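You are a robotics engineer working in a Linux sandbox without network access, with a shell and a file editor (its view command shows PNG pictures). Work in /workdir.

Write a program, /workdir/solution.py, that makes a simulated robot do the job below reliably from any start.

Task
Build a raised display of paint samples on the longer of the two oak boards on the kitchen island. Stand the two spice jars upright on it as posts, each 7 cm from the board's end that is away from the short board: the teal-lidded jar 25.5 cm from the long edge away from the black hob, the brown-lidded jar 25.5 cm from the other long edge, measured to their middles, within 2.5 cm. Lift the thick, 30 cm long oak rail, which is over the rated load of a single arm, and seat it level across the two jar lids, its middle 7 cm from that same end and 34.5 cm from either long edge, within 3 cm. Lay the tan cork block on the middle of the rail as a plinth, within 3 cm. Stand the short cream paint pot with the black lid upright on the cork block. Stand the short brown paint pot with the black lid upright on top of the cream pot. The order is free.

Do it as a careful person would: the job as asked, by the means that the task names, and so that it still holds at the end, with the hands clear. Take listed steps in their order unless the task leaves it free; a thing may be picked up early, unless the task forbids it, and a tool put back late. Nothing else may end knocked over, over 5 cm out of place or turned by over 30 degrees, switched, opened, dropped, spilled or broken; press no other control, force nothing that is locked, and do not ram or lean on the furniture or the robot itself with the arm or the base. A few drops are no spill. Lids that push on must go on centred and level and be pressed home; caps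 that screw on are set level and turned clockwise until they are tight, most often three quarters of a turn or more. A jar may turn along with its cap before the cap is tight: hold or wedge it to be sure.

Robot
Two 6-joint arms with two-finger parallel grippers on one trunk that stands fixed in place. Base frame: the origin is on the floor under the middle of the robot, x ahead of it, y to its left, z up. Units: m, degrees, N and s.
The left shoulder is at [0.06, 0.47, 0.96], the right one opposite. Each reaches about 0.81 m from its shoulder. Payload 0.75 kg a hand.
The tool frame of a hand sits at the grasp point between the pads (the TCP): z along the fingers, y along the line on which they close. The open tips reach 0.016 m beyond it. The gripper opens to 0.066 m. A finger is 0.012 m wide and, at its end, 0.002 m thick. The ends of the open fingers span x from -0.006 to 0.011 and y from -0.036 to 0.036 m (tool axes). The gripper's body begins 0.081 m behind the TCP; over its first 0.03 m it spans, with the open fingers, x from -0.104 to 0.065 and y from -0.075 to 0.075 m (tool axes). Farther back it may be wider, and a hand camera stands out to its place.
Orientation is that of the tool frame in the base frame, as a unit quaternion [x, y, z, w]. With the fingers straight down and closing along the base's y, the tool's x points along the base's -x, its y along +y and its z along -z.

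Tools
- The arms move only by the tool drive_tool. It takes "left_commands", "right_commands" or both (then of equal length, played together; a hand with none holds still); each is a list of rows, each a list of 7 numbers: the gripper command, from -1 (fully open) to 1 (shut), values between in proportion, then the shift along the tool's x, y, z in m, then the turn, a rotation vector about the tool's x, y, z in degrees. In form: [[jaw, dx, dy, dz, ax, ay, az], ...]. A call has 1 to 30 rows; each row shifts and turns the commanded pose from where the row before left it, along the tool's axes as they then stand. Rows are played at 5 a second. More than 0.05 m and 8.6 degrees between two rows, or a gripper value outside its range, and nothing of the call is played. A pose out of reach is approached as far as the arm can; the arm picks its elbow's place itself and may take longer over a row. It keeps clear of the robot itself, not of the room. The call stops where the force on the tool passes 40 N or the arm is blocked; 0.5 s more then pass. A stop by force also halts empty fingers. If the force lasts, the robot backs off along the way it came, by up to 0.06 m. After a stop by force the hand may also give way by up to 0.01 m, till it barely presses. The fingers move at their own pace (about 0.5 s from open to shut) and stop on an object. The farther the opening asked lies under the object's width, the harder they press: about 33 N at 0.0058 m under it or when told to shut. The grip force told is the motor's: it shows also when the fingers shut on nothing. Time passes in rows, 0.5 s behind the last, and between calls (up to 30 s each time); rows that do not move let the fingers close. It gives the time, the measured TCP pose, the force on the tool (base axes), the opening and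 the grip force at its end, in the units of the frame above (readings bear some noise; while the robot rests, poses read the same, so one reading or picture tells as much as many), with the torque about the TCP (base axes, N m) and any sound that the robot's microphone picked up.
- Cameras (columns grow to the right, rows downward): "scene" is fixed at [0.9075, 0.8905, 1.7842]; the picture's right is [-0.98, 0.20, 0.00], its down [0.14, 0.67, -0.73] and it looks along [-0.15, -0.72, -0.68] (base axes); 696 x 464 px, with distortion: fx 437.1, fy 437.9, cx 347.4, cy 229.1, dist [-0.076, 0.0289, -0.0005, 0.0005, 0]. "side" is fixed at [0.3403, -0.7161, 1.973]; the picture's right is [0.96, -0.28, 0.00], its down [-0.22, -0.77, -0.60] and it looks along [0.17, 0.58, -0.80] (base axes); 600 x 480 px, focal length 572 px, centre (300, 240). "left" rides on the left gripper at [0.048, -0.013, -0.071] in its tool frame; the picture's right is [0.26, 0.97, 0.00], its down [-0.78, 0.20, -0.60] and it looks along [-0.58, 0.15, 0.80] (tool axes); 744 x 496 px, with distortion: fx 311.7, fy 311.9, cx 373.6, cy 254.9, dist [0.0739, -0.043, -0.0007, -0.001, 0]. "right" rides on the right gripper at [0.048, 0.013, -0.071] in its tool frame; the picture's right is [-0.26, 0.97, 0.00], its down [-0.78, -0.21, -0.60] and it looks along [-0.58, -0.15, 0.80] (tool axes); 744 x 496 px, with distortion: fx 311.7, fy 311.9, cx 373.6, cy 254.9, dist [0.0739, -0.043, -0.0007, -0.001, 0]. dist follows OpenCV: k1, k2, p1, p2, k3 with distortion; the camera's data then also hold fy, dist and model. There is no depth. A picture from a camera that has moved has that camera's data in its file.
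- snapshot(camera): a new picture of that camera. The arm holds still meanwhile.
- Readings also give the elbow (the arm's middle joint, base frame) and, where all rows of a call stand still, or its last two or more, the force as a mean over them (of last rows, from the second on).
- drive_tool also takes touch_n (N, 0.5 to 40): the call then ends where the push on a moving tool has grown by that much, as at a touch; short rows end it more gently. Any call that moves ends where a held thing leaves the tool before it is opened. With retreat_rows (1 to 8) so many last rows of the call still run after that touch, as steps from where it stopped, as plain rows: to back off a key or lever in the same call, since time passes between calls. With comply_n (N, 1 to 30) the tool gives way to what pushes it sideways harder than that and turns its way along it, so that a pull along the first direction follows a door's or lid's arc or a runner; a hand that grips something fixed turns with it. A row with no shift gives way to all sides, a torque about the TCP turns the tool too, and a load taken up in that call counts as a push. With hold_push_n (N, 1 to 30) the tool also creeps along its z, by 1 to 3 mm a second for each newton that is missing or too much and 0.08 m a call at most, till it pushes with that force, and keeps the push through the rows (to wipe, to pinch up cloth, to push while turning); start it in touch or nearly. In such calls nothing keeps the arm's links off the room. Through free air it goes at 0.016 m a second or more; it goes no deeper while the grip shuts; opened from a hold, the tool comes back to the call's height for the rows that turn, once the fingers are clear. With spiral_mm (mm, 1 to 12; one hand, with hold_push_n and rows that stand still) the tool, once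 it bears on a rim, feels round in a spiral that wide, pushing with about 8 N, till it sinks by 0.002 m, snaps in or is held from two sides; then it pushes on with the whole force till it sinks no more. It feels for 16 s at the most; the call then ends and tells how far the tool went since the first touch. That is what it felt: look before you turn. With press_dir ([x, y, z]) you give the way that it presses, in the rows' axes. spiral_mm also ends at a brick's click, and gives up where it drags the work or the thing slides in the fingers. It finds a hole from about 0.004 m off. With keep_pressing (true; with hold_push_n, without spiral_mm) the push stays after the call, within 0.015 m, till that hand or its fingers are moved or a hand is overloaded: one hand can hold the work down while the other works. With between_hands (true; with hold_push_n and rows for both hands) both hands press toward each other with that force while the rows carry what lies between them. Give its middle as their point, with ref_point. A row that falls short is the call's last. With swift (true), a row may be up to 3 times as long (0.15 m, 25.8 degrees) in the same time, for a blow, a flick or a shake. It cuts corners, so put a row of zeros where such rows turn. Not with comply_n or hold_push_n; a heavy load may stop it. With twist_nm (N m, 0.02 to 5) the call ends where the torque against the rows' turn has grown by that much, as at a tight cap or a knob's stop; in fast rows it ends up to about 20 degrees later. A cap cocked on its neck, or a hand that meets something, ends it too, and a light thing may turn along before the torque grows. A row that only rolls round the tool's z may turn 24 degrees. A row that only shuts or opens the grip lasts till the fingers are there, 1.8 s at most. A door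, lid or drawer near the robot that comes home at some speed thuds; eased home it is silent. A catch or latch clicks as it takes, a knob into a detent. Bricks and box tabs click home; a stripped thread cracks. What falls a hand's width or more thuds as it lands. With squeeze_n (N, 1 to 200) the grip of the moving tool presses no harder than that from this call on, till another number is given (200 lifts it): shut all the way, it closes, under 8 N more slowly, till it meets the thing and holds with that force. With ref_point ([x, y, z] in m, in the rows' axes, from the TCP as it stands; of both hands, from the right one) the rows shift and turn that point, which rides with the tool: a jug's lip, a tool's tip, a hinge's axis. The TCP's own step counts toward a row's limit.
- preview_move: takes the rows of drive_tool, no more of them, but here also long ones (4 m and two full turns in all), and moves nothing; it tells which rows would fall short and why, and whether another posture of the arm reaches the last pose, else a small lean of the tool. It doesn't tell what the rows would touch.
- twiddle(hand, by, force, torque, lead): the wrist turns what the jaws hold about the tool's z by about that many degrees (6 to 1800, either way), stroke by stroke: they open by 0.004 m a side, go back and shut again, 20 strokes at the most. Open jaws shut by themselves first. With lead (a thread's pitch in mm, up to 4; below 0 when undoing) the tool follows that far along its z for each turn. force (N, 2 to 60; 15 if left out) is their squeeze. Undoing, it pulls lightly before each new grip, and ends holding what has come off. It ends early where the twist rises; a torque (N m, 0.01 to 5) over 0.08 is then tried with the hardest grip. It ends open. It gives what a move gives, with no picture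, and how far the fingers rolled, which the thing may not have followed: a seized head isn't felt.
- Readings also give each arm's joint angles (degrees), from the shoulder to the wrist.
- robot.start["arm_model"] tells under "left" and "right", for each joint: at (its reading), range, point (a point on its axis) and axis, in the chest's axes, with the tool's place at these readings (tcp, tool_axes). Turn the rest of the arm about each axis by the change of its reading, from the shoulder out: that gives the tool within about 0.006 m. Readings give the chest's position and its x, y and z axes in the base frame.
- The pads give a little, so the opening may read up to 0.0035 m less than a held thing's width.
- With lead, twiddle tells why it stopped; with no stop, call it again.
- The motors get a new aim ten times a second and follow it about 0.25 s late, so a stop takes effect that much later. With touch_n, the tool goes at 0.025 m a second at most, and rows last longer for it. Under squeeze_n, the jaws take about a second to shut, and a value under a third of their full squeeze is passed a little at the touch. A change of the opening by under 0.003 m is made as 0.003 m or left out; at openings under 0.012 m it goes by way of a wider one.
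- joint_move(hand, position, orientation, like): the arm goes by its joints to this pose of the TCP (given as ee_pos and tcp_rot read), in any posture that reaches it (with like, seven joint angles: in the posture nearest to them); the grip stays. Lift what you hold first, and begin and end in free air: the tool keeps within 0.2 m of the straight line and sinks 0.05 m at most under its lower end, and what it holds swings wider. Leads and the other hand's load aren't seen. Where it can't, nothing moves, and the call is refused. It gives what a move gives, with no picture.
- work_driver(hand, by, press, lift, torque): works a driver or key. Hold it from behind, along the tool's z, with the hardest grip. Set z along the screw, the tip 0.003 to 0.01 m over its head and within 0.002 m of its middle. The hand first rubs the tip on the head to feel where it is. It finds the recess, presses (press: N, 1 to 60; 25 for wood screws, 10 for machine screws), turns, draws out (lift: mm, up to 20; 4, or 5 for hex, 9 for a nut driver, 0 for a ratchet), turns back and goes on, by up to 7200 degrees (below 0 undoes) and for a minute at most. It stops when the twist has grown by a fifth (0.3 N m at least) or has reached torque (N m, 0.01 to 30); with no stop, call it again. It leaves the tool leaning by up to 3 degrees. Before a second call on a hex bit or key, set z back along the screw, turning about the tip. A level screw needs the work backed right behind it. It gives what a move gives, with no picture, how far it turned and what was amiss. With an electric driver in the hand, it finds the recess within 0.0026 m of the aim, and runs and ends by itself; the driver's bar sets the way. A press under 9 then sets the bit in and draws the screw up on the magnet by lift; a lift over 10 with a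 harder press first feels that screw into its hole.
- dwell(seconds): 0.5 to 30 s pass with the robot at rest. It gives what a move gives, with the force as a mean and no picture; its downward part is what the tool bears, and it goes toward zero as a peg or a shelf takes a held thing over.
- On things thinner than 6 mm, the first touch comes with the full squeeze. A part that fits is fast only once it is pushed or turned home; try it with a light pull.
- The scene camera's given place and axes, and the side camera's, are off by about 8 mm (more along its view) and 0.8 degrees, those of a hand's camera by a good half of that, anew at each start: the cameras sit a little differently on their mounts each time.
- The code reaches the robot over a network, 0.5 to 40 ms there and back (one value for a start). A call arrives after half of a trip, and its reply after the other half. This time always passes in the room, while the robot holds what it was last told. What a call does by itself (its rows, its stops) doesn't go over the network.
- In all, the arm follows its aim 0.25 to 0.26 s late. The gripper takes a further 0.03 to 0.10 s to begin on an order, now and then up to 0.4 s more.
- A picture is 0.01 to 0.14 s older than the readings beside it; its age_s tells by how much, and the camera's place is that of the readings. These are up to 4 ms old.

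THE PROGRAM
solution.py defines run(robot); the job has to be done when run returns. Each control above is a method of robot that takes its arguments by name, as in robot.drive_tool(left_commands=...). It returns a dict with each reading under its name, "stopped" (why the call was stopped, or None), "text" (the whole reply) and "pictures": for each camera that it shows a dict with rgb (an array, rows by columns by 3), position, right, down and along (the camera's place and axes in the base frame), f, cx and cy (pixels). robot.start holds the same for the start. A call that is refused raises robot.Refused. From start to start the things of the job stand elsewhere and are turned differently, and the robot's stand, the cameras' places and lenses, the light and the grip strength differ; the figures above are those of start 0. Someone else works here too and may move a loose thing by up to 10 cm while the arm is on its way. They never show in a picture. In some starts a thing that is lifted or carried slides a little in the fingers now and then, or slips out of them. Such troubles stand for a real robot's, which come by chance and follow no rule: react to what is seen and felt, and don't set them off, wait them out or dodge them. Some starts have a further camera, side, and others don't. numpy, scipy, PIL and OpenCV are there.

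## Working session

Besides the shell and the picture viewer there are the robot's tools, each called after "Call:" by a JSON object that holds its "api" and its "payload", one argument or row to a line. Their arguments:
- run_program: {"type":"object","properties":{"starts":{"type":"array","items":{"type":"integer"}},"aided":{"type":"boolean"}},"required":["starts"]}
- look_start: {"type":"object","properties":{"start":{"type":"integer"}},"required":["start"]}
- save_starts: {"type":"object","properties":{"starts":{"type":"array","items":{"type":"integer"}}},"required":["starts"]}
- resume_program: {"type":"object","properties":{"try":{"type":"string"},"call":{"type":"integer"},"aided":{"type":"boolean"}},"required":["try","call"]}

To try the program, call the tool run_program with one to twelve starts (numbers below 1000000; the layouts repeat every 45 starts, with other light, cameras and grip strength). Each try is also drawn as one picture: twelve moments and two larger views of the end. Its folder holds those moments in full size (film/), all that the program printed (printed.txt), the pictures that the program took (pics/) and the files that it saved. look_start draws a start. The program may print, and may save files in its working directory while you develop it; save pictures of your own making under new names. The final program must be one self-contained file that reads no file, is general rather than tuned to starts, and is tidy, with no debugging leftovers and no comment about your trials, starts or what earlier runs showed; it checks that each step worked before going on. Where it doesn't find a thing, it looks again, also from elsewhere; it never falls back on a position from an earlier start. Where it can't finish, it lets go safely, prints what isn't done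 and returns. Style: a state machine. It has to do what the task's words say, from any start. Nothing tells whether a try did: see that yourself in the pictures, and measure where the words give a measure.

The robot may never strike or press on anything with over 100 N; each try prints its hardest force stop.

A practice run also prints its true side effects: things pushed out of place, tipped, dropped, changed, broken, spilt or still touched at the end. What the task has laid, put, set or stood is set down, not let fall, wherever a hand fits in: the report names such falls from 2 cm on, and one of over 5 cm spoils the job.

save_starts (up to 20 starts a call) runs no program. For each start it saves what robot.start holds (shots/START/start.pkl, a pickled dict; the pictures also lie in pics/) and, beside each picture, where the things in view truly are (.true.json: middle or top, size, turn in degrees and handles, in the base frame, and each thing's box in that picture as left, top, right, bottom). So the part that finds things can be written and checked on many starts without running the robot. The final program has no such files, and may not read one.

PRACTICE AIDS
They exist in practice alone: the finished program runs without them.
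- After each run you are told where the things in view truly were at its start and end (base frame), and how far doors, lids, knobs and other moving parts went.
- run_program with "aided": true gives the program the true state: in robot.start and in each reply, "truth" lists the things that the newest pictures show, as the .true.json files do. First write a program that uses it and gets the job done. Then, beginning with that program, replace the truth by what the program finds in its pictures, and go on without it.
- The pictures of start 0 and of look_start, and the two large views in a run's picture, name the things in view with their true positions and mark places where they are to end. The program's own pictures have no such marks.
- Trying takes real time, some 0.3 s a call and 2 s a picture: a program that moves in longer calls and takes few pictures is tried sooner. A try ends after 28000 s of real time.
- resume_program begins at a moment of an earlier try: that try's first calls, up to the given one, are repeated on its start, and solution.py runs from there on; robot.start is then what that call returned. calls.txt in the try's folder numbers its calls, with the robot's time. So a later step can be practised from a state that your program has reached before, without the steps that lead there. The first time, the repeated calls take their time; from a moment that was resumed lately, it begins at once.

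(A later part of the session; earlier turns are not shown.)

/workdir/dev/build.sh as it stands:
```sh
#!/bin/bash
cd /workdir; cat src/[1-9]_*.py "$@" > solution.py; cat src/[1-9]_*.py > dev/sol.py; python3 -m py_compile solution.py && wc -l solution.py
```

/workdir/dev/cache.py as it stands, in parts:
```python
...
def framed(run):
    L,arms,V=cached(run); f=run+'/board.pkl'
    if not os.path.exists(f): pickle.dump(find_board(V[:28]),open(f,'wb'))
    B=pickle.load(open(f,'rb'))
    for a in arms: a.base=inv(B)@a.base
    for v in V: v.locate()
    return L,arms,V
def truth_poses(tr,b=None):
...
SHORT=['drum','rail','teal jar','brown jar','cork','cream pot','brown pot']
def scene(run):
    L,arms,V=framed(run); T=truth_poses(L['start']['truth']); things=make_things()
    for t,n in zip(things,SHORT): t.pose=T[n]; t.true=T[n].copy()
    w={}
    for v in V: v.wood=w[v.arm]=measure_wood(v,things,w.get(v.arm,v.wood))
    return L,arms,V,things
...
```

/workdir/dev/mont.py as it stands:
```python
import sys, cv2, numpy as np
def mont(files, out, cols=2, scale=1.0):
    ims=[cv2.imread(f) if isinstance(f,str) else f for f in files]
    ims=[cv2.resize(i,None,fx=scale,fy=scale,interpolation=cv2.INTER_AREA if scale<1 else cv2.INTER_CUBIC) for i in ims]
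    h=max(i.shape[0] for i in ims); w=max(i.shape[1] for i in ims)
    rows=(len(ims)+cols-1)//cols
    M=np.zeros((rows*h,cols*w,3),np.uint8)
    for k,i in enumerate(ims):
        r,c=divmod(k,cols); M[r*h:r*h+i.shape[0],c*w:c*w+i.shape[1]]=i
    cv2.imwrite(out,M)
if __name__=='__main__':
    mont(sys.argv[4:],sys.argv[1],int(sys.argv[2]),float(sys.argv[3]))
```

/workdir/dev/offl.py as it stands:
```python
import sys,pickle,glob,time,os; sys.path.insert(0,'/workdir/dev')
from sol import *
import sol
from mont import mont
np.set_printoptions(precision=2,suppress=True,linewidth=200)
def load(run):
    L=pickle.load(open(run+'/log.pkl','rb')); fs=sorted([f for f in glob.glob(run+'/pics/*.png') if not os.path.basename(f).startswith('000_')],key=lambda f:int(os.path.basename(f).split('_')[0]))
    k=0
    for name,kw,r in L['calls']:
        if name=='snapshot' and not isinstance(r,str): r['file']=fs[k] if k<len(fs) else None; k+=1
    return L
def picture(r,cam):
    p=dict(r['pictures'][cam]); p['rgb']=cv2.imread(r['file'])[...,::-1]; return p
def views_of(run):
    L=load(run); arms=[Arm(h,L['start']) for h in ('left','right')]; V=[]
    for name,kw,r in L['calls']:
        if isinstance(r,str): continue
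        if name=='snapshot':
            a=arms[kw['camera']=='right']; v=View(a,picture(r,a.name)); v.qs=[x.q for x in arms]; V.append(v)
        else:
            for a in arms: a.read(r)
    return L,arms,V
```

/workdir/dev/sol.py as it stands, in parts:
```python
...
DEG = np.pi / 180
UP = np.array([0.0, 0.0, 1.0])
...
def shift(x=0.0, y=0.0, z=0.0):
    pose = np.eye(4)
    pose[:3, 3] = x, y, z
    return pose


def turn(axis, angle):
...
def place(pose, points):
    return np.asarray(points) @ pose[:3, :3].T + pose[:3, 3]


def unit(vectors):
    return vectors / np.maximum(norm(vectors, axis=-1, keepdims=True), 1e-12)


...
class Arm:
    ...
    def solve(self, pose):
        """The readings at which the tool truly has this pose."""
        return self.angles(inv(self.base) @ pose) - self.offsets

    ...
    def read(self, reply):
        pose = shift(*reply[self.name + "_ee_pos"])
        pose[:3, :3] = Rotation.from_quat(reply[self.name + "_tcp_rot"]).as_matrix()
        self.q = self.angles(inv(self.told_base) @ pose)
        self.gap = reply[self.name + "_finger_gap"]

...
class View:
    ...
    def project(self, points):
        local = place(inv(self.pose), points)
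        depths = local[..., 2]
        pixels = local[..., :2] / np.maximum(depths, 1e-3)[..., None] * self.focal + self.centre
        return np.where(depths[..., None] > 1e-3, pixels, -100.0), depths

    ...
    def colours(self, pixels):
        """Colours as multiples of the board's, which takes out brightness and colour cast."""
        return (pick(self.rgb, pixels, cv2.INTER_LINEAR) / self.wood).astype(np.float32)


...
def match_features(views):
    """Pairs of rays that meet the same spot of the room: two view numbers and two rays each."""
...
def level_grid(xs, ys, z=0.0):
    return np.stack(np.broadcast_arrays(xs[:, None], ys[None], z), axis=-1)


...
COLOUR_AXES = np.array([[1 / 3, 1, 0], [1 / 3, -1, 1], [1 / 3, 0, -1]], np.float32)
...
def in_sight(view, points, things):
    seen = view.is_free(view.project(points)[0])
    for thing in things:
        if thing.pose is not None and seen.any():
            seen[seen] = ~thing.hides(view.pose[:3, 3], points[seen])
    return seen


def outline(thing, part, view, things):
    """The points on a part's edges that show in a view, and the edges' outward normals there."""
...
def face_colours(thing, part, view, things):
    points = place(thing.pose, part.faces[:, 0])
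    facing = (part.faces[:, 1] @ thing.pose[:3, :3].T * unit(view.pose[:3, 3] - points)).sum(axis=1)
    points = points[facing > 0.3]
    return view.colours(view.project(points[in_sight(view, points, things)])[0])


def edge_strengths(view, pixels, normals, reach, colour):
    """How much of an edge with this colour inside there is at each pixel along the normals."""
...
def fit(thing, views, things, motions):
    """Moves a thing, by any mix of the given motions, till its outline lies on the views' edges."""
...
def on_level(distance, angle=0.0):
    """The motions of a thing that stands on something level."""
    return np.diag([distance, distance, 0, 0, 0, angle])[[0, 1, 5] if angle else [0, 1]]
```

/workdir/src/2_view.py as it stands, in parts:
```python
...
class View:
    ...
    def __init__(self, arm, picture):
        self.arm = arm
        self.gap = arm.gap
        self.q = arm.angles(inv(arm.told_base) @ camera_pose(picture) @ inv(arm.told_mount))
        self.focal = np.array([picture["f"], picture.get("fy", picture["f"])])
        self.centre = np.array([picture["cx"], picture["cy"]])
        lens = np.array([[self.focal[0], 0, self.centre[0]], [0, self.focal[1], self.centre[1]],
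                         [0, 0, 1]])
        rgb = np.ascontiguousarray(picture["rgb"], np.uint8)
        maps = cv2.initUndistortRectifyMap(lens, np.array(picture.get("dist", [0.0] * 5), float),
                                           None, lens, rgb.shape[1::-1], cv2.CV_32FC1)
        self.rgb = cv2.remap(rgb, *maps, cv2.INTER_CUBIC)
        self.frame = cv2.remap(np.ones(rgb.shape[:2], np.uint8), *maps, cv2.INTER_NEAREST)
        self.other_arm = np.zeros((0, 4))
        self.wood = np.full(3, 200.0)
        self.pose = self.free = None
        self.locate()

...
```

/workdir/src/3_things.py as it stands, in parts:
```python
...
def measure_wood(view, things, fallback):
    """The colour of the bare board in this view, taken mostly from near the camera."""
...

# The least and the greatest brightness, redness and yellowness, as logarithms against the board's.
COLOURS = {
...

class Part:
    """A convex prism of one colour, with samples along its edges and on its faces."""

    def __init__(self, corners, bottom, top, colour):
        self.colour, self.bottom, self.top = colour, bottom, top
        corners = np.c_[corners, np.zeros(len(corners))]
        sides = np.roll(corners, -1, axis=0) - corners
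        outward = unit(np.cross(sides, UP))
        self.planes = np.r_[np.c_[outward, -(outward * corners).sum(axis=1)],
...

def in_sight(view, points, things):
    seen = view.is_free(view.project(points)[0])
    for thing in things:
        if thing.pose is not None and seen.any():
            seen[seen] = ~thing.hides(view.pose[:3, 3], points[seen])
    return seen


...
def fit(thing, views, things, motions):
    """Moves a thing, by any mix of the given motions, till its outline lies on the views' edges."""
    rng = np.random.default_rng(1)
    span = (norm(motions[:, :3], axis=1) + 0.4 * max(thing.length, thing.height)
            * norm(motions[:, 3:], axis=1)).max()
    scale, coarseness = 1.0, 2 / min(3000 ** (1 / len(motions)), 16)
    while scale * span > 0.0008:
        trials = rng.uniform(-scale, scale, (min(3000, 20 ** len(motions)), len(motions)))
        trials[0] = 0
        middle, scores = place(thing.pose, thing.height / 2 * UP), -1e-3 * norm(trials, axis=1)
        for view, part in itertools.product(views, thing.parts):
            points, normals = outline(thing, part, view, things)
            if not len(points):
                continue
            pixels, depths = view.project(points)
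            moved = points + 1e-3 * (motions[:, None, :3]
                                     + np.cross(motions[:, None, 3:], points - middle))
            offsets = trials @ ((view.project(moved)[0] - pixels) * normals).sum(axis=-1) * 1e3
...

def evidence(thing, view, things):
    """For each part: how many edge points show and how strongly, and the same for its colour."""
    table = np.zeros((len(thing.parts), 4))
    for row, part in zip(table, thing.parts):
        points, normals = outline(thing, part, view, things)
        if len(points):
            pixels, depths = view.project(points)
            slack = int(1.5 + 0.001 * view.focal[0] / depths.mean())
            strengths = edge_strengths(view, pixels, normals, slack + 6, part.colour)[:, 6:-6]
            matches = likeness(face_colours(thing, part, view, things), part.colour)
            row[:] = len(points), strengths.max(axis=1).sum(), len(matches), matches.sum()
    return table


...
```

View /workdir/view/a.png

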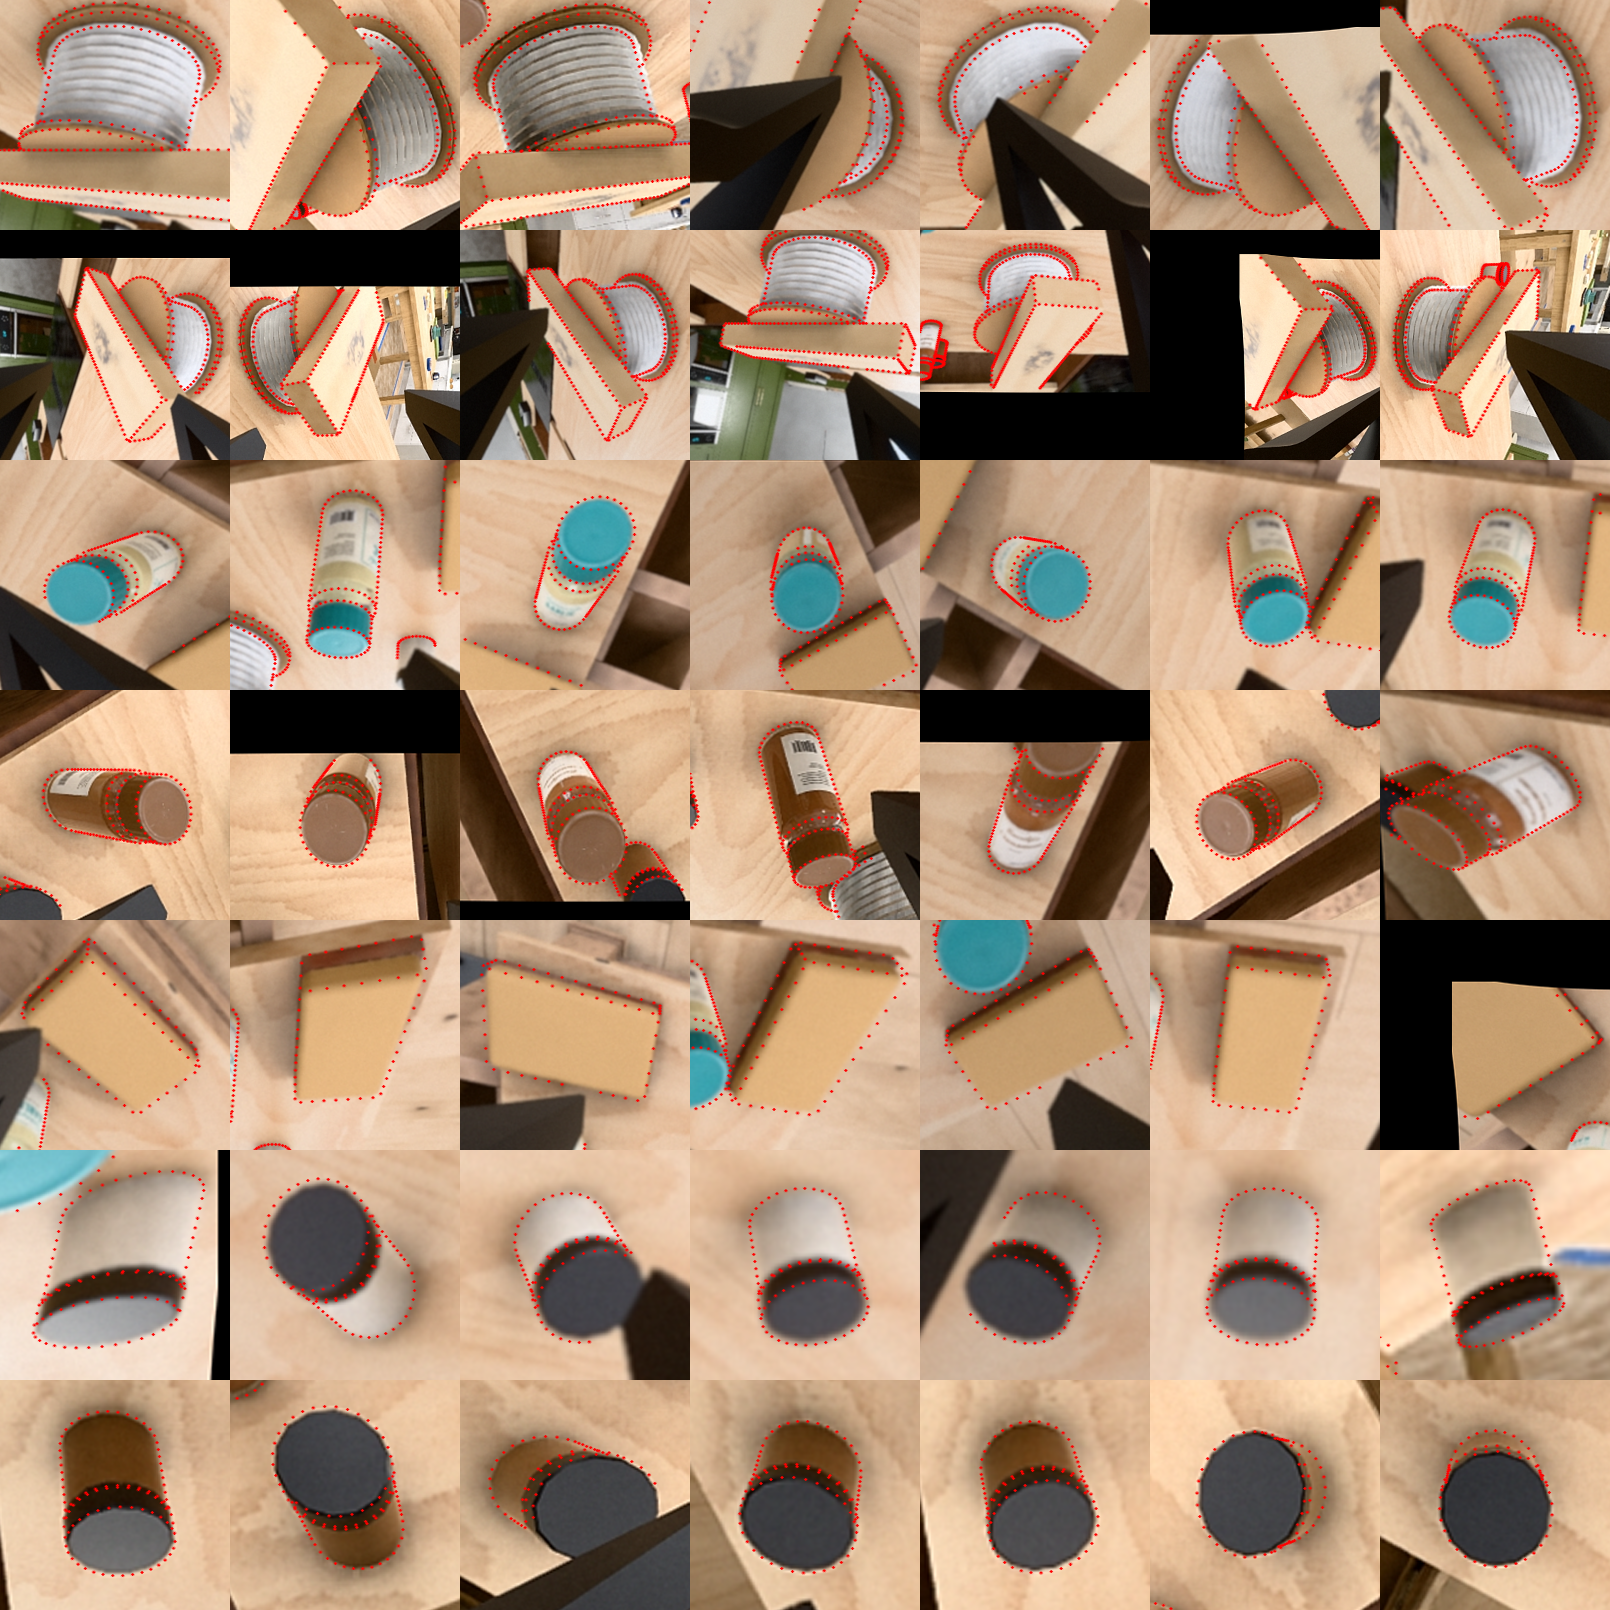

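```bash
cd /workdir/dev; cat > t_dims.py <<'E'
from cache import *
rows={}; cols={}; woods=[]
for run in sys.argv[1:]:
    L,arms,V,things=scene(run); woods.append([np.median([v.wood for v in V[k::2]],0) for k in (0,1)]+[np.max([v.wood for v in V],0)])
    for t in things:
        fit(t,V,things,on_level(.01,0 if t.is_round else 2*DEG))
    for t in things:
        for k,part in enumerate(t.parts):
            for v in V:
                P,N=outline(t,part,v,things)
                if len(P)<5: continue
                px,d=v.project(P)
                if d.mean()>.45: continue
                c=face_colours(t,part,v,things)
                cols.setdefault((t.name,part.colour),[]).append(np.log(c+.1)@COLOUR_AXES)
                S=edge_strengths(v,px,N,12,'any'); S=S*np.exp(-(np.arange(-12,13)*d[:,None]/312/.006)**2); i=S[:,1:-1].argmax(1)+1; r=np.arange(len(P))
                a,b,c=S[r,i-1],S[r,i],S[r,i+1]; o=i-12+.5*(a-c)/(a-2*b+c-1e-9)
                loc=place(inv(t.pose),P); 
                dirs=[loc*[1,1,0]/norm(loc[:,:2],axis=1)[:,None]/2,0*loc] if t.is_round else [loc*[1,0,0]/t.length,loc*[0,1,0]/t.width]
                dirs+=[np.outer(np.abs(loc[:,2]-part.bottom)<1e-5,UP),np.outer(np.abs(loc[:,2]-part.top)<1e-5,UP)]
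                J=np.array([((v.project(place(t.pose,loc+1e-3*x))[0]-px)*N).sum(1) for x in dirs]).T
                rows.setdefault((t.name,k),[]).append(np.c_[J,o][b>.3])
    for v in V:
        s=level_grid(np.arange(.01,.4,.03),np.arange(-.33,.33,.03)).reshape(-1,3); s=s[in_sight(v,s,things)]; cols.setdefault(('board',''),[]).append(np.log(v.colours(v.project(s)[0])+.1)@COLOUR_AXES)
for k,R in rows.items():
    R=np.concatenate(R); x=np.zeros(4)
    for _ in range(20): w=1/(1+(R[:,:4]@x-R[:,4])**2/.5)**2; x=np.linalg.solve((R[:,:4].T*w)@R[:,:4]+1e-3*np.eye(4),(R[:,:4].T*w)@R[:,4])
    print(k,x,np.median(np.abs(R[:,:4]@x-R[:,4])).round(2))
for k,C in cols.items():
    C=np.concatenate(C); print('%-32s'%str(k),*np.percentile(C,[2,10,50,90,98],axis=0).T)
print(np.array(woods).reshape(len(woods),-1).round())
E
OMP_NUM_THREADS=2 python3 t_dims.py ../runs/008_start* ../runs/007_start{26,40}
```

```text
('cable drum', 0) [-0.54  0.    0.89  0.  ] 2.53
('cable drum', 1) [-0.32  0.   -0.16 -0.47] 0.86
('cable drum', 2) [ 0.07  0.    3.24 -0.64] 0.75
('rail', 0) [-0.37  0.09  1.28 -0.48] 0.36
('teal-lidded jar', 0) [-1.49 -0.    0.39 -0.19] 0.42
('teal-lidded jar', 1) [ 0.4   0.    4.63 -0.46] 0.74
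('brown-lidded jar', 0) [-1.43 -0.   -0.7  -0.22] 0.81
('brown-lidded jar', 1) [-0.12 -0.   -0.55 -1.53] 1.06
('cork block', 0) [-0.31 -0.51 -0.55 -1.7 ] 0.6
('cream pot', 0) [-1.32 -0.   -1.06 -0.72] 0.31
('cream pot', 1) [-0.21 -0.    1.18 -1.69] 0.34
('brown pot', 0) [-1.31 -0.   -1.41 -0.34] 0.36
('brown pot', 1) [-1.62 -0.    0.4  -3.2 ] 0.42
('cable drum', 'white')          [-0.6  -0.43 -0.02  0.19  0.23] [-0.17 -0.16 -0.12 -0.04  0.01] [-0.21 -0.2  -0.15 -0.05  0.02]
('cable drum', 'card')           [-1.03 -0.84 -0.54 -0.25 -0.08] [-0.06  0.02  0.1   0.18  0.22] [-0.09  0.02  0.21  0.41  0.54]
('rail', 'oak')                  [-0.37 -0.31  0.17  0.25  0.3 ] [-0.13 -0.1  -0.06  0.06  0.13] [-0.13 -0.09 -0.04  0.16  0.2 ]
('teal-lidded jar', 'teal')      [-0.99 -0.75 -0.23  0.1   0.21] [-1.41 -1.15 -0.85 -0.45 -0.3 ] [-0.25 -0.24 -0.22 -0.15 -0.11]
('teal-lidded jar', 'any')       [-0.4  -0.26 -0.02  0.17  0.23] [-0.39 -0.28 -0.09 -0.01  0.06] [-0.16 -0.13 -0.04  0.16  0.21]
('brown-lidded jar', 'brown')    [-1.38 -1.16 -0.4  -0.1   0.08] [-0.06  0.03  0.12  0.27  0.33] [-0.16 -0.09  0.05  0.76  0.93]
('brown-lidded jar', 'any')      [-1.32 -1.19 -0.55  0.14  0.23] [-0.12 -0.1   0.14  0.35  0.42] [-0.16 -0.14  0.14  0.76  0.93]
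('cork block', 'tan')            [-0.84 -0.42 -0.01  0.03  0.05] [0.03 0.04 0.05 0.16 0.23] [0.11 0.12 0.15 0.21 0.42]
('cream pot', 'black')           [-1.49 -1.33 -0.91 -0.28 -0.03] [-0.15 -0.13 -0.06  0.15  0.23] [-0.22 -0.2  -0.16  0.32  0.49]
('cream pot', 'cream')           [-0.3  -0.17  0.    0.19  0.22] [-0.12 -0.1  -0.06 -0.01  0.07] [-0.15 -0.12 -0.07 -0.03 -0.  ]
('brown pot', 'black')           [-1.71 -1.42 -0.85 -0.65 -0.31] [-0.16 -0.14 -0.11  0.17  0.24] [-0.23 -0.21 -0.17  0.43  0.57]
('brown pot', 'umber')           [-1.27 -1.17 -1.01 -0.78 -0.65] [0.16 0.19 0.25 0.32 0.35] [0.29 0.37 0.58 0.77 0.85]
('board', '')                    [-0.32 -0.03  0.1   0.19  0.25] [-0.09 -0.05 -0.01  0.04  0.09] [-0.12 -0.07 -0.01  0.05  0.09]
[[255. 227. 173. 214. 175. 131. 255. 236. 182.]
 [254. 224. 187. 255. 234. 192. 255. 253. 207.]
 [240. 202. 160. 255. 229. 180. 255. 245. 193.]
 [248. 208. 164. 239. 204. 166. 255. 226. 187.]
 [225. 189. 158. 238. 200. 160. 245. 207. 172.]
 [247. 210. 173. 222. 190. 152. 255. 252. 210.]
 [222. 194. 160. 223. 190. 150. 247. 215. 178.]
 [250. 209. 172. 246. 192. 145. 255. 239. 197.]
 [232. 193. 147. 210. 174. 138. 254. 219. 169.]
 [253. 209. 161. 225. 180. 140. 255. 232. 190.]]
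```

```bash
cd /workdir; python3 - <<'E'
s=open('src/3_things.py').read()
a=s.index('# The least and the greatest'); b=s.index('class Part:')
s=s[:a]+'''# Ranges of brightness, redness and yellowness, as logarithms against the board's colour.
COLOURS = {
    "any": [((-9, 9), (-9, 9), (-9, 9))],
    "teal": [((-1.3, 0.3), (-2.5, -0.35), (-0.45, 0.05))],
    "black": [((-2.5, -1.1), (-0.2, 0.2), (-0.3, 0.5)), ((-1.2, -0.3), (-0.2, -0.03), (-0.3, -0.1))],
    "brown": [((-1.4, -0.2), (0.06, 0.35), (-0.1, 0.9))],
    "umber": [((-1.35, -0.5), (0.13, 0.4), (0.22, 0.9))],
    "cream": [((-0.45, 0.3), (-0.16, 0.0), (-0.18, 0.03))],
    "white": [((-0.55, 0.25), (-0.2, -0.07), (-0.23, -0.09))],
    "tan": [((-0.7, 0.15), (0.0, 0.2), (0.12, 0.4))],
    "card": [((-0.9, -0.15), (0.02, 0.2), (0.05, 0.45))],
    "oak": [((-0.45, 0.35), (-0.13, 0.1), (-0.12, 0.22))],
}
COLOUR_AXES = np.array([[1 / 3, 1, 0], [1 / 3, -1, 1], [1 / 3, 0, -1]], np.float32)
COLOUR_BLUR = np.array([0.15, 0.04, 0.05], np.float32)


def likeness(colours, name):
    """How well colours answer to a name, from 0 to 1."""
    tones = np.log(colours + 0.1) @ COLOUR_AXES
    misses = [(tones - np.clip(tones, *np.float32(box).T)) / COLOUR_BLUR for box in COLOURS[name]]
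    return np.exp(-np.min([(miss ** 2).sum(axis=-1) for miss in misses], axis=0))


'''+s[b:]
open('src/3_things.py','w').write(s)
E
python3 dev/mont.py view/a.png 3 0.8 shots/{0,5,26}/pics/000_scene.png shots/{2,40,13}/pics/000_scene.png
cd dev; python3 - <<'E'
from cache import *
L,arms,V=framed('../runs/008_start37'); pairs,rays=match_features(V)
poses=np.array([v.pose for v in V]); o=poses[:,:3,3][pairs]; w=np.einsum("nkij,nkj->nki",poses[:,:3,:3][pairs],rays)
ac=np.cross(w[:,0],w[:,1]); r=(np.cross(o[:,1]-o[:,0],w[:,1])*ac).sum(1)/(ac**2).sum(1); X=o[:,0]+w[:,0]*r[:,None]
ok=(norm(ac,axis=1)>.15)&(np.abs(((o[:,1]-o[:,0])*unit(ac)).sum(1))<.001)&(r>.05); X=X[ok]
for nm,m in (('near',(X[:,0]<-.003)&(X[:,0]>-.15)),('robot',(X[:,0]<-.15)&(X[:,0]>-.6)),('right',(X[:,1]<-.35)&(X[:,0]>0)),('left',(X[:,1]>.35)&(X[:,0]>0))):
    Y=X[m&(X[:,2]>-.08)&(np.abs(X[:,1])<.8)&(X[:,0]<.7)]; Y=Y[np.argsort(-Y[:,2])]; print(nm,len(Y)); print((Y[::max(1,len(Y)//14)]*1000).round().T)
E
```

```text
near 180
[[  -4.  -45.  -59.  -59.  -59.  -54.  -59.  -52.  -54.  -59.  -54.  -55.  -57.  -60.  -58.]
 [ 255.  148. -431. -338. -323. -263. -185. -179. -200. -185. -175. -110. -372.   72. -373.]
 [   2.  -17.  -17.  -18.  -18.  -18.  -18.  -18.  -18.  -18.  -18.  -18.  -18.  -19.  -19.]]
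robot 0
[]
right 8
[[ 564.  566.  548.  548.  284.   23.  310.   33.]
 [-373. -374. -367. -367. -712. -354. -712. -716.]
 [ -10.  -11.  -15.  -15.  -22.  -23.  -23.  -25.]]
left 0
[]
```

View /workdir/view/a.png

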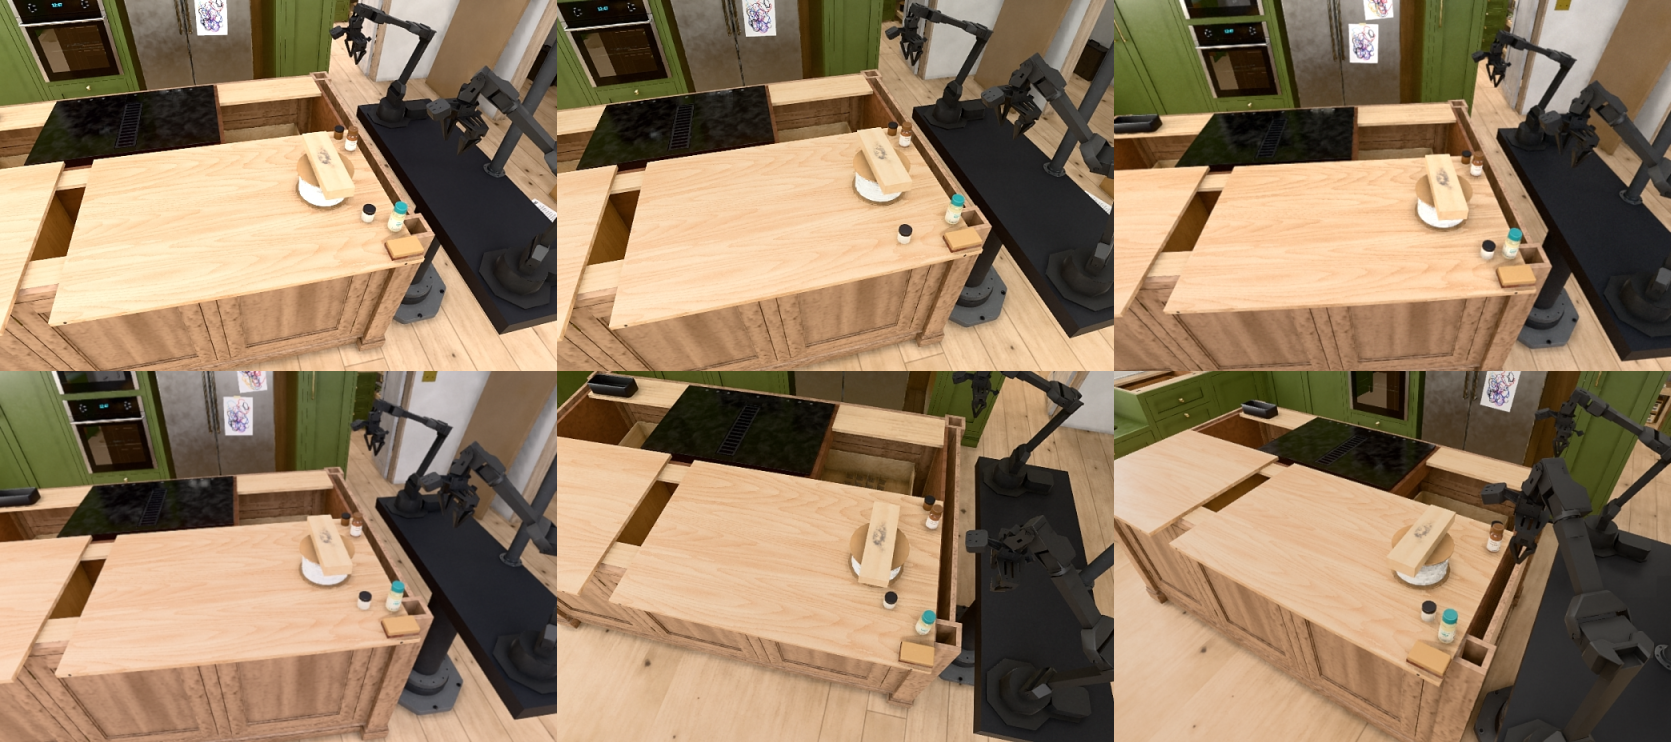

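```bash
cd /workdir; python3 - <<'E'
s=open('src/3_things.py').read()
a=s.index('class Part:'); b=s.index('def in_sight')
s=s[:a]+'''class Part:
    """A box or a cylinder of one colour, with samples along its edges and on its faces."""

    def __init__(self, colour, bottom, top, diameter=0.0, size=(0.0, 0.0)):
        self.colour, self.bottom, self.top = colour, bottom, top
        self.radius, self.half = diameter / 2, np.array(size) / 2
        if diameter:
            angles = np.arange(32) * np.pi / 16
            corners = self.radius * np.c_[np.cos(angles), np.sin(angles), 0 * angles]
        else:
            corners = np.array([[1, 1, 0], [-1, 1, 0], [-1, -1, 0], [1, -1, 0]]) * [*self.half, 0]
        sides = np.roll(corners, -1, axis=0) - corners
        outward = unit(np.cross(sides, UP))
        self.planes = np.r_[np.c_[outward, -(outward * corners).sum(axis=1)],
                            [[0, 0, 1, -top], [0, 0, -1, bottom]]]
        spacing = min(norm(sides, axis=1).sum() / 32, 0.008)
        edges, faces = [], []
        for corner, side, out, before in zip(corners, sides, outward, np.roll(outward, 1, axis=0)):
            foot, head = corner + bottom * UP, corner + top * UP
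            for start, way, other in ((foot, side, -UP), (head, side, UP),
                                      (foot, head - foot, before)):
                count = max(1, round(norm(way) / spacing))
                edges += [(start + way * (k + 0.5) / count, unit(way), out, other)
                          for k in range(count)]
            for share in [0.5] if diameter else np.linspace(0.1, 0.9, 8):
                spot = corner + share * side
                faces += [(spot + (0.3 * bottom + 0.7 * top) * UP, out),
                          (0.6 * spot + bottom * UP, -UP), (0.6 * spot + top * UP, UP)]
        self.edges, self.faces = np.array(edges), np.array(faces)

    def distances(self, points):
        beyond = np.abs(points[..., :2]) - self.half
        around = (norm(np.maximum(beyond, 0), axis=-1) + np.minimum(beyond.max(axis=-1), 0)
                  - self.radius)
        above = np.maximum(points[..., 2] - self.top, self.bottom - points[..., 2])
        return np.where(np.minimum(around, above) > 0, np.hypot(around, above),
                        np.maximum(around, above))

    def hides(self, eye, points):
        near, far = (ends @ self.planes[:, :3].T + self.planes[:, 3] + 0.0008
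                     for ends in (eye, points))
        crossing = near / np.where(near == far, 1e-9, near - far)
        return (np.where(near >= far, crossing, 0).max(axis=1)
                < np.where(near < far, crossing, 1).min(axis=1))


class Thing:
    """A thing on the board, framed at the middle of its foot. Its first part tells it best."""

    def __init__(self, name, weight, *parts):
        self.name, self.weight, self.parts = name, weight, parts
        self.rim = np.concatenate([part.edges[:, 0] for part in parts])
        self.length, self.width, self.height = np.ptp(self.rim, axis=0)
        self.extent = norm(self.rim - self.height / 2 * UP, axis=1).max()
        self.is_round = parts[0].radius > 0
        self.pose = None

    @property
    def foot(self):
        return self.pose[:3, 3]

    @property
    def middle(self):
        return place(self.pose, self.height / 2 * UP)

    @property
    def head(self):
        return place(self.pose, self.height * UP)

    @property
    def is_upright(self):
        return self.pose[2, 2] > np.cos(6 * DEG)

    def distances(self, points):
        local = place(inv(self.pose), points)
        return np.min([part.distances(local) for part in self.parts], axis=0)

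    def hides(self, eye, points):
        hidden = norm(np.cross(unit(points - eye), self.middle - eye), axis=1) < self.extent
        if hidden.any():
            eye, points = (place(inv(self.pose), ends) for ends in (eye, points[hidden]))
            hidden[hidden] = np.any([part.hides(eye, points) for part in self.parts], axis=0)
        return hidden


def make_jar(name, colour):
    return Thing(name, 1.0, Part(colour, 0.085, 0.103, 0.0378), Part("any", 0.0, 0.077, 0.043))


def make_pot(name, colour):
    return Thing(name, 0.6, Part("black", 0.037, 0.048, 0.041), Part(colour, 0.0, 0.037, 0.039))


'''+s[b:]
s=s.replace("middle, scores = place(thing.pose, thing.height / 2 * UP),","middle, scores = thing.middle,")
a=s.index('def evidence(')
s=s[:a]+'''def judge(thing, views, things):
    """How many of a thing's edge points lie open to the views, and how well it matches (0 to 1)."""
    strengths, colours = [], []
    for part in thing.parts:
        matches = [0.7] * 4
        for view in views:
            points, normals = outline(thing, part, view, things)
            if len(points):
                pixels, depths = view.project(points)
                reach = int(7.5 + 0.001 * view.focal[0] / depths.mean())
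                found = edge_strengths(view, pixels, normals, reach, part.colour)
                strengths.extend(found[:, 6:-6].max(axis=1))
                matches.extend(likeness(face_colours(thing, part, view, things), part.colour))
        colours.append(np.mean(matches))
    return len(strengths), np.mean(strengths or [0.0]) * min(colours)


def on_level(thing, distance, angle):
    """The motions of a thing that rests on something level."""
    turns = not (thing.is_round and abs(thing.pose[2, 2]) > 0.9)
    return np.diag([distance, distance, 0, 0, 0, angle])[[0, 1, 5] if turns else [0, 1]]


SEEN, MATCHED = 25, 0.55    # the edge points and the match that it takes to know a thing


class Scene:
    """Where the things are. A thing whose place is not known has no pose."""

    def __init__(self):
        self.drum = Thing("cable drum", 0.0, Part("white", 0.008, 0.105, 0.16),
                          Part("card", 0.0, 0.008, 0.196), Part("card", 0.105, 0.11, 0.196))
        self.rail = Thing("rail", 9.0, Part("oak", 0.0, 0.04, size=(0.3, 0.09)))
        self.teal_jar = make_jar("teal-lidded jar", "teal")
        self.brown_jar = make_jar("brown-lidded jar", "brown")
        self.cork = Thing("cork block", 0.4, Part("tan", 0.0, 0.0275, size=(0.1, 0.058)))
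        self.cream_pot = make_pot("cream pot", "cream")
        self.brown_pot = make_pot("brown pot", "umber")
        self.things = [self.drum, self.rail, self.teal_jar, self.brown_jar, self.cork,
                       self.cream_pot, self.brown_pot]
        self.last_poses = {}

    def known(self, but=None):
        return [thing for thing in self.things if thing.pose is not None and thing is not but]

    def missing(self):
        return [thing for thing in self.things if thing.pose is None]

    def lose(self, thing):
        if thing.pose is not None:
            self.last_poses[thing], thing.pose = thing.pose, None

    def ground(self, spots, but=None):
        """The height of the highest level top under each of these spots."""
        heights = np.zeros(spots.shape[:-1])
        for thing in self.known(but):
            top = thing.head[2]
            over = thing.distances(spots * [1, 1, 0] + top * UP) < 0.002
            heights = np.where(over & (top < spots[..., 2] + 0.01) & (top > heights), top, heights)
        return heights

    def colour_spots(self, thing, height, views):
        """The likeliest places for a thing's first part, at this height over what bears it."""
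        step, spots = 0.005, []
        board = level_grid(np.arange(0, 0.55, step), np.arange(-0.35, 0.351, step))
        for ground in (0 * board[..., 0], self.ground(board + UP)):
            grid = board + (ground[..., None] + height) * UP
            points, votes, voters = grid.reshape(-1, 3), 0.0, 0.5
            for view in views:
                seen = in_sight(view, points, self.things)
                colours = view.colours(view.project(points)[0])
                votes, voters = votes + seen * likeness(colours, thing.parts[0].colour), voters + seen
            shares = (votes / voters).reshape(ground.shape)
            blobs = (ndimage.gaussian_filter(shares, 0.25 * thing.width / step)
                     - 0.6 * ndimage.gaussian_filter(shares, 0.8 * thing.width / step))
            peaks = (blobs == ndimage.maximum_filter(blobs, 5)) & (blobs > 0.05)
            spots += [(blob, *spot) for blob, spot in zip(blobs[peaks], grid[peaks])]
        return list(dict.fromkeys(tuple(spot) for _, *spot in sorted(spots, reverse=True)))[:4]

    def guesses(self, thing, views, toppled):
        """Poses near which a thing may be."""
        if thing is self.rail:
            for x, y in itertools.product((0.0, -0.05, 0.05, -0.1), (0.0, -0.06, 0.06)):
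                yield shift(*self.drum.head) @ shift(x, y) @ turn("z", 90 * DEG)
        elif not toppled:
            height = 0.02 if thing is self.drum else thing.height - 0.003
            for spot in self.colour_spots(thing, height, views):
                for yaw in [0] if thing.is_round else range(0, 180, 30):
                    yield shift(*spot) @ shift(z=-height) @ turn("z", yaw * DEG)
        else:
            for spot in self.colour_spots(thing, thing.width / 2, views):
                for yaw in range(0, 360, 30):
                    yield (shift(*spot) @ turn("z", yaw * DEG) @ turn("x", 90 * DEG)
                           @ shift(z=-(thing.parts[0].top + thing.parts[0].bottom) / 2))

    def search(self, thing, views, toppled=False):
        """Looks for a thing all over the board, and takes the pose that matches best, if any does."""
        best = MATCHED, None
        for pose in list(self.guesses(thing, views, toppled)):
            thing.pose = pose
            fit(thing, views, self.things, on_level(thing, max(0.015, 0.4 * thing.width), 18 * DEG))
            points, match = judge(thing, views, self.things)
            rim = place(thing.pose, thing.rim)
            apart = all(other.distances(rim).min() > -0.004 for other in self.known(thing))
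            if apart and points > 2 * SEEN and match > best[0]:
                best = match, thing.pose
            if best[0] > 0.8:
                break
        thing.pose = best[1]
        return thing.pose is not None

    def confirm(self, thing, views):
        """Measures a thing anew near its place; it is lost where it should show and does not."""
        before = thing.pose
        if judge(thing, views, self.things)[0] < SEEN:
            return False
        fit(thing, views, self.things, on_level(thing, 0.012, 8 * DEG))
        if judge(thing, views, self.things)[1] < MATCHED:
            thing.pose = before
            self.lose(thing)
        return thing.pose is not None


'''
open('src/3_things.py','w').write(s)
s=open('src/2_view.py').read().replace("        self.other_arm = np.zeros((0, 4))\n",""); open('src/2_view.py','w').write(s)
E
bash dev/build.sh; cd dev; sed -i 's/things=make_things()/things=Scene().things/' cache.py; cat > t_search.py <<'E'
from cache import *
for run in sys.argv[1:]:
    L,arms,V=framed(run); V=V[:28]; T=truth_poses(L['start']['truth']); S=Scene(); w={}
    for v in V: v.wood=w[v.arm]=measure_wood(v,S.things,w.get(v.arm,v.wood))
    out=[]
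    for t,n in zip(S.things,SHORT):
        t0=time.process_time(); ok=S.search(t,V)
        out.append('%s %s %.2f %.0fs|'%(n[:7],((t.pose-T[n])[:2,3]*1000+[3.7,-2.4]).round(),judge(t,V,S.things)[1],time.process_time()-t0) if ok else n+' MISSING')
    print(run[-7:],*out)
    print('    single',*['%s'%np.sort([m for p,m in (judge(t,[v],S.things) for v in V) if p>SEEN])[[0,1,2,-1]] for t in S.known()],flush=True)
E
export OMP_NUM_THREADS=1; (python3 t_search.py ../runs/008_start{1,2,5,8} ../runs/007_start26 &  python3 t_search.py ../runs/008_start{31,32,37,44} ../runs/007_start40; wait)
```

```text
848 solution.pyTraceback (most recent call last):
  File "/workdir/dev/t_search.py", line 7, in <module>
    t0=time.process_time(); ok=S.search(t,V)
                               ~~~~~~~~^^^^^
  File "/workdir/dev/sol.py", line 824, in search
    for pose in list(self.guesses(thing, views, toppled)):
                ~~~~^^^^^^^^^^^^^^^^^^^^^^^^^^^^^^^^^^^^^
  File "/workdir/dev/sol.py", line 809, in guesses
    yield shift(*self.drum.head) @ shift(x, y) @ turn("z", 90 * DEG)
                 ^^^^^^^^^^^^^^
  File "/workdir/dev/sol.py", line 625, in head
    return place(self.pose, self.height * UP)
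  File "/workdir/dev/sol.py", line 63, in place
    return np.asarray(points) @ pose[:3, :3].T + pose[:3, 3]
                                ~~~~^^^^^^^^
TypeError: 'NoneType' object is not subscriptable
Traceback (most recent call last):
  File "/workdir/dev/t_search.py", line 7, in <module>
    t0=time.process_time(); ok=S.search(t,V)
                               ~~~~~~~~^^^^^
  File "/workdir/dev/sol.py", line 824, in search
    for pose in list(self.guesses(thing, views, toppled)):
                ~~~~^^^^^^^^^^^^^^^^^^^^^^^^^^^^^^^^^^^^^
  File "/workdir/dev/sol.py", line 809, in guesses
    yield shift(*self.drum.head) @ shift(x, y) @ turn("z", 90 * DEG)
                 ^^^^^^^^^^^^^^
  File "/workdir/dev/sol.py", line 625, in head
    return place(self.pose, self.height * UP)
  File "/workdir/dev/sol.py", line 63, in place
    return np.asarray(points) @ pose[:3, :3].T + pose[:3, 3]
                                ~~~~^^^^^^^^
TypeError: 'NoneType' object is not subscriptable
```

```bash
cd /workdir/dev
python3 - <<'E'
from cache import *
L,arms,V=framed('../runs/008_start2'); V=V[:28]; T=truth_poses(L['start']['truth']); S=Scene(); w={}
for v in V: v.wood=w[v.arm]=measure_wood(v,S.things,w.get(v.arm,v.wood))
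t=S.drum
for p in list(S.guesses(t,V,False)):
    t.pose=p; fit(t,V,S.things,on_level(t,.078,0)); print(p[:3,3],t.foot*1000,judge(t,V,S.things))
    print([np.concatenate([likeness(face_colours(t,pt,v,S.things),pt.colour) for v in V]).mean() for pt in t.parts])
S.rail.pose=T['rail']@shift(-.0024,-.0037); t.pose=shift(.2213,.0024); print(judge(t,V,S.things))
E
```

```text
[0.19 0.02 0.  ] [221.12   1.91   0.  ] (3717, np.float64(0.29913549504299564))
[np.float32(0.5383545), np.float32(0.9339412), np.float32(0.6171865)]
[0.55 0.24 0.  ] [576.35 218.25   0.  ] (2672, np.float64(0.008432096863940948))
[np.float32(0.6275268), np.float32(0.21726577), np.float32(0.031752978)]
[ 0.55 -0.18  0.  ] [ 583.92 -136.49    0.  ] (2946, np.float64(0.0049959444851459785))
[np.float32(0.4113006), np.float32(0.08284938), np.float32(0.021671912)]
[0.18 0.25 0.  ] [137.79 255.65   0.  ] (2763, np.float64(0.03828749847074265))
[np.float32(0.29892918), np.float32(0.32370389), np.float32(0.16817334)]
(2804, np.float64(0.4266742918668397))
```

```bash
cd /workdir; python3 - <<'E'
s=open('src/3_things.py').read()
s=s.replace('''    def __init__(self, name, weight, *parts):
        self.name, self.weight, self.parts = name, weight, parts
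''','''    def __init__(self, name, *parts, weight=0.0, least_match=0.55):
        self.name, self.parts, self.weight, self.least_match = name, parts, weight, least_match
''')
s=s.replace('''    return Thing(name, 1.0, Part(colour, 0.085, 0.103, 0.0378), Part("any", 0.0, 0.077, 0.043))''','''    return Thing(name, Part(colour, 0.085, 0.103, 0.0378), Part("any", 0.0, 0.077, 0.043),
                 weight=1.0)''')
s=s.replace('''    return Thing(name, 0.6, Part("black", 0.037, 0.048, 0.041), Part(colour, 0.0, 0.037, 0.039))''','''    return Thing(name, Part("black", 0.037, 0.048, 0.041), Part(colour, 0.0, 0.037, 0.039),
                 weight=0.6)''')
s=s.replace('''Thing("cable drum", 0.0, Part("white", 0.008, 0.105, 0.16),
                          Part("card", 0.0, 0.008, 0.196), Part("card", 0.105, 0.11, 0.196))''','''Thing("cable drum", Part("white", 0.008, 0.105, 0.16),
                          Part("card", 0.0, 0.008, 0.196), Part("any", 0.105, 0.11, 0.196),
                          least_match=0.3)''')
s=s.replace('Thing("rail", 9.0, Part("oak", 0.0, 0.04, size=(0.3, 0.09)))','Thing("rail", Part("oak", 0.0, 0.04, size=(0.3, 0.09)), weight=9.0)')
s=s.replace('Thing("cork block", 0.4, Part("tan", 0.0, 0.0275, size=(0.1, 0.058)))','Thing("cork block", Part("tan", 0.0, 0.0275, size=(0.1, 0.058)), weight=0.4)')
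s=s.replace('SEEN, MATCHED = 25, 0.55    # the edge points and the match that it takes to know a thing','SEEN = 25    # the edge points that it takes to tell whether a thing is there')
s=s.replace('MATCHED','thing.least_match').replace('(0.3 * bottom + 0.7 * top) * UP','(bottom + top) / 2 * UP')
s=s.replace('"white": [((-0.55, 0.25), (-0.2, -0.07), (-0.23, -0.09))]','"white": [((-0.7, 0.3), (-0.2, -0.05), (-0.25, -0.05))]')
s=s.replace('''        if thing is self.rail:
            for x, y in itertools.product((0.0, -0.05, 0.05, -0.1), (0.0, -0.06, 0.06)):
                yield shift(*self.drum.head) @ shift(x, y) @ turn("z", 90 * DEG)
''','''        if thing is self.rail:
            for x, y in itertools.product((0.0, -0.05, 0.05, -0.1, -0.15), (0.0, -0.06, 0.06)):
                if self.drum.pose is not None:
                    yield shift(*self.drum.head) @ shift(x, y) @ turn("z", 90 * DEG)
''')
open('src/3_things.py','w').write(s)
E
bash dev/build.sh; cd dev; export OMP_NUM_THREADS=1; (python3 t_search.py ../runs/008_start{1,2,5,8} ../runs/007_start26 &  python3 t_search.py ../runs/008_start{31,32,37,44} ../runs/007_start40; wait)
```

```text
852 solution.py
_start1 drum [ 0. -1.] 0.42 3s| rail [ 0. -0.] 0.90 1s| teal ja [ 1. -0.] 0.93 1s| brown j [-0. -0.] 0.80 1s| cork [0. 0.] 0.71 7s| cream pot MISSING brown p [-1. -0.] 0.74 2s|
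    single [0.21 0.26 0.29 0.69] [0.62 0.65 0.69 0.94] [0.64 0.67 0.68 0.92] [0.27 0.48 0.5  0.9 ] [0.45 0.53 0.55 0.89] [0.37 0.39 0.53 0.83]
start31 drum [ 1. -1.] 0.56 3s| rail [ 1. -1.] 0.87 1s| teal ja [2. 1.] 0.83 1s| brown j [-0. -0.] 0.83 1s| cork [2. 1.] 0.69 8s| cream p [2. 0.] 0.66 2s| brown p [-1. -0.] 0.72 2s|
    single [0.26 0.39 0.49 0.73] [0.46 0.51 0.56 0.93] [0.25 0.62 0.62 0.9 ] [0.24 0.27 0.64 0.9 ] [0.26 0.53 0.55 0.9 ] [0.13 0.22 0.27 0.85] [0.32 0.45 0.46 0.86]
start32 drum [ 0. -1.] 0.58 2s| rail [ 0. -1.] 0.91 1s| teal ja [-1. -0.] 0.90 1s| brown j [ 0. -1.] 0.74 2s| cork [-2.  0.] 0.72 7s| cream p [-1. -0.] 0.61 2s| brown p [ 1. -1.] 0.77 2s|
    single [0.43 0.49 0.51 0.73] [0.74 0.74 0.74 0.93] [0.6  0.62 0.64 0.9 ] [0.23 0.33 0.57 0.91] [0.42 0.51 0.55 0.91] [0.19 0.2  0.21 0.85] [0.34 0.48 0.5  0.87]
_start2 drum [-1. -1.] 0.47 3s| rail [-1. -1.] 0.71 8s| teal ja [-1. -0.] 0.78 1s| brown j [-1. -1.] 0.74 2s| cork [-3. -1.] 0.67 7s| cream pot MISSING brown p [-0. -1.] 0.77 2s|
    single [0.15 0.18 0.37 0.7 ] [0.21 0.21 0.36 0.9 ] [0.24 0.27 0.28 0.9 ] [0.27 0.3  0.3  0.92] [0.14 0.52 0.53 0.9 ] [0.24 0.45 0.52 0.87]
start37 drum [1. 0.] 0.51 2s| rail [-0.  1.] 0.93 1s| teal ja [-1.  0.] 0.91 1s| brown j [-0. -0.] 0.85 1s| cork [-2.  0.] 0.72 6s| cream p [-0.  1.] 0.67 2s| brown p [0. 0.] 0.78 2s|
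    single [0.5  0.5  0.5  0.71] [0.61 0.74 0.79 0.93] [0.61 0.63 0.64 0.91] [0.47 0.58 0.6  0.89] [0.48 0.58 0.58 0.93] [0.25 0.37 0.53 0.85] [0.26 0.47 0.48 0.87]
_start5 drum [2. 1.] 0.55 2s| rail [2. 1.] 0.93 1s| teal ja [1. 1.] 0.93 1s| brown j [1. 0.] 0.75 2s| cork [0. 2.] 0.75 7s| cream p [1. 1.] 0.66 2s| brown p [1. 0.] 0.74 1s|
    single [0.48 0.52 0.54 0.72] [0.81 0.82 0.82 0.93] [0.62 0.65 0.66 0.92] [0.23 0.35 0.54 0.91] [0.49 0.57 0.58 0.92] [0.28 0.31 0.32 0.83] [0.3  0.34 0.35 0.86]
start44 drum [1. 0.] 0.54 3s| rail [1. 0.] 0.93 1s| teal ja [-0.  1.] 0.93 1s| brown j [0. 1.] 0.75 1s| cork [-1.  2.] 0.75 7s| cream p [0. 1.] 0.78 2s| brown p [-0.  1.] 0.76 2s|
    single [0.34 0.52 0.55 0.73] [0.75 0.76 0.76 0.92] [0.61 0.64 0.67 0.92] [0.23 0.45 0.58 0.93] [0.48 0.48 0.54 0.94] [0.43 0.57 0.62 0.84] [0.24 0.43 0.43 0.88]
_start8 drum [2. 1.] 0.52 3s| rail [1. 0.] 0.94 1s| teal ja [-1.  0.] 0.93 1s| brown j [2. 0.] 0.81 1s| cork [-2.  0.] 0.76 7s| cream p [-0.  0.] 0.67 2s| brown p [ 2. -0.] 0.79 2s|
    single [0.5  0.52 0.55 0.72] [0.77 0.79 0.82 0.93] [0.59 0.62 0.66 0.91] [0.18 0.61 0.63 0.9 ] [0.5  0.61 0.62 0.93] [0.31 0.36 0.42 0.8 ] [0.29 0.47 0.5  0.86]
start40 drum [1. 1.] 0.53 3s| rail [0. 1.] 0.86 1s| teal ja [-0.  1.] 0.90 1s| brown j [0. 0.] 0.75 2s| cork [-1.  3.] 0.61 7s| cream p [-0.  1.] 0.64 2s| brown p [1. 0.] 0.79 2s|
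    single [0.35 0.44 0.45 0.73] [0.25 0.57 0.63 0.94] [0.65 0.66 0.67 0.9 ] [0.19 0.43 0.47 0.9 ] [0.22 0.44 0.5  0.8 ] [0.12 0.12 0.16 0.82] [0.43 0.5  0.54 0.82]
start26 drum [1. 1.] 0.59 3s| rail [1. 1.] 0.91 1s| teal ja [-1.  1.] 0.93 1s| brown j [0. 1.] 0.77 2s| cork [-2.  1.] 0.67 8s| cream p [-1.  1.] 0.55 2s| brown p [0. 0.] 0.79 2s|
    single [0.46 0.52 0.56 0.71] [0.36 0.73 0.78 0.92] [0.62 0.66 0.66 0.92] [0.14 0.2  0.64 0.9 ] [0.26 0.5  0.5  0.8 ] [0.23 0.23 0.28 0.8 ] [0.34 0.5  0.52 0.84]
```

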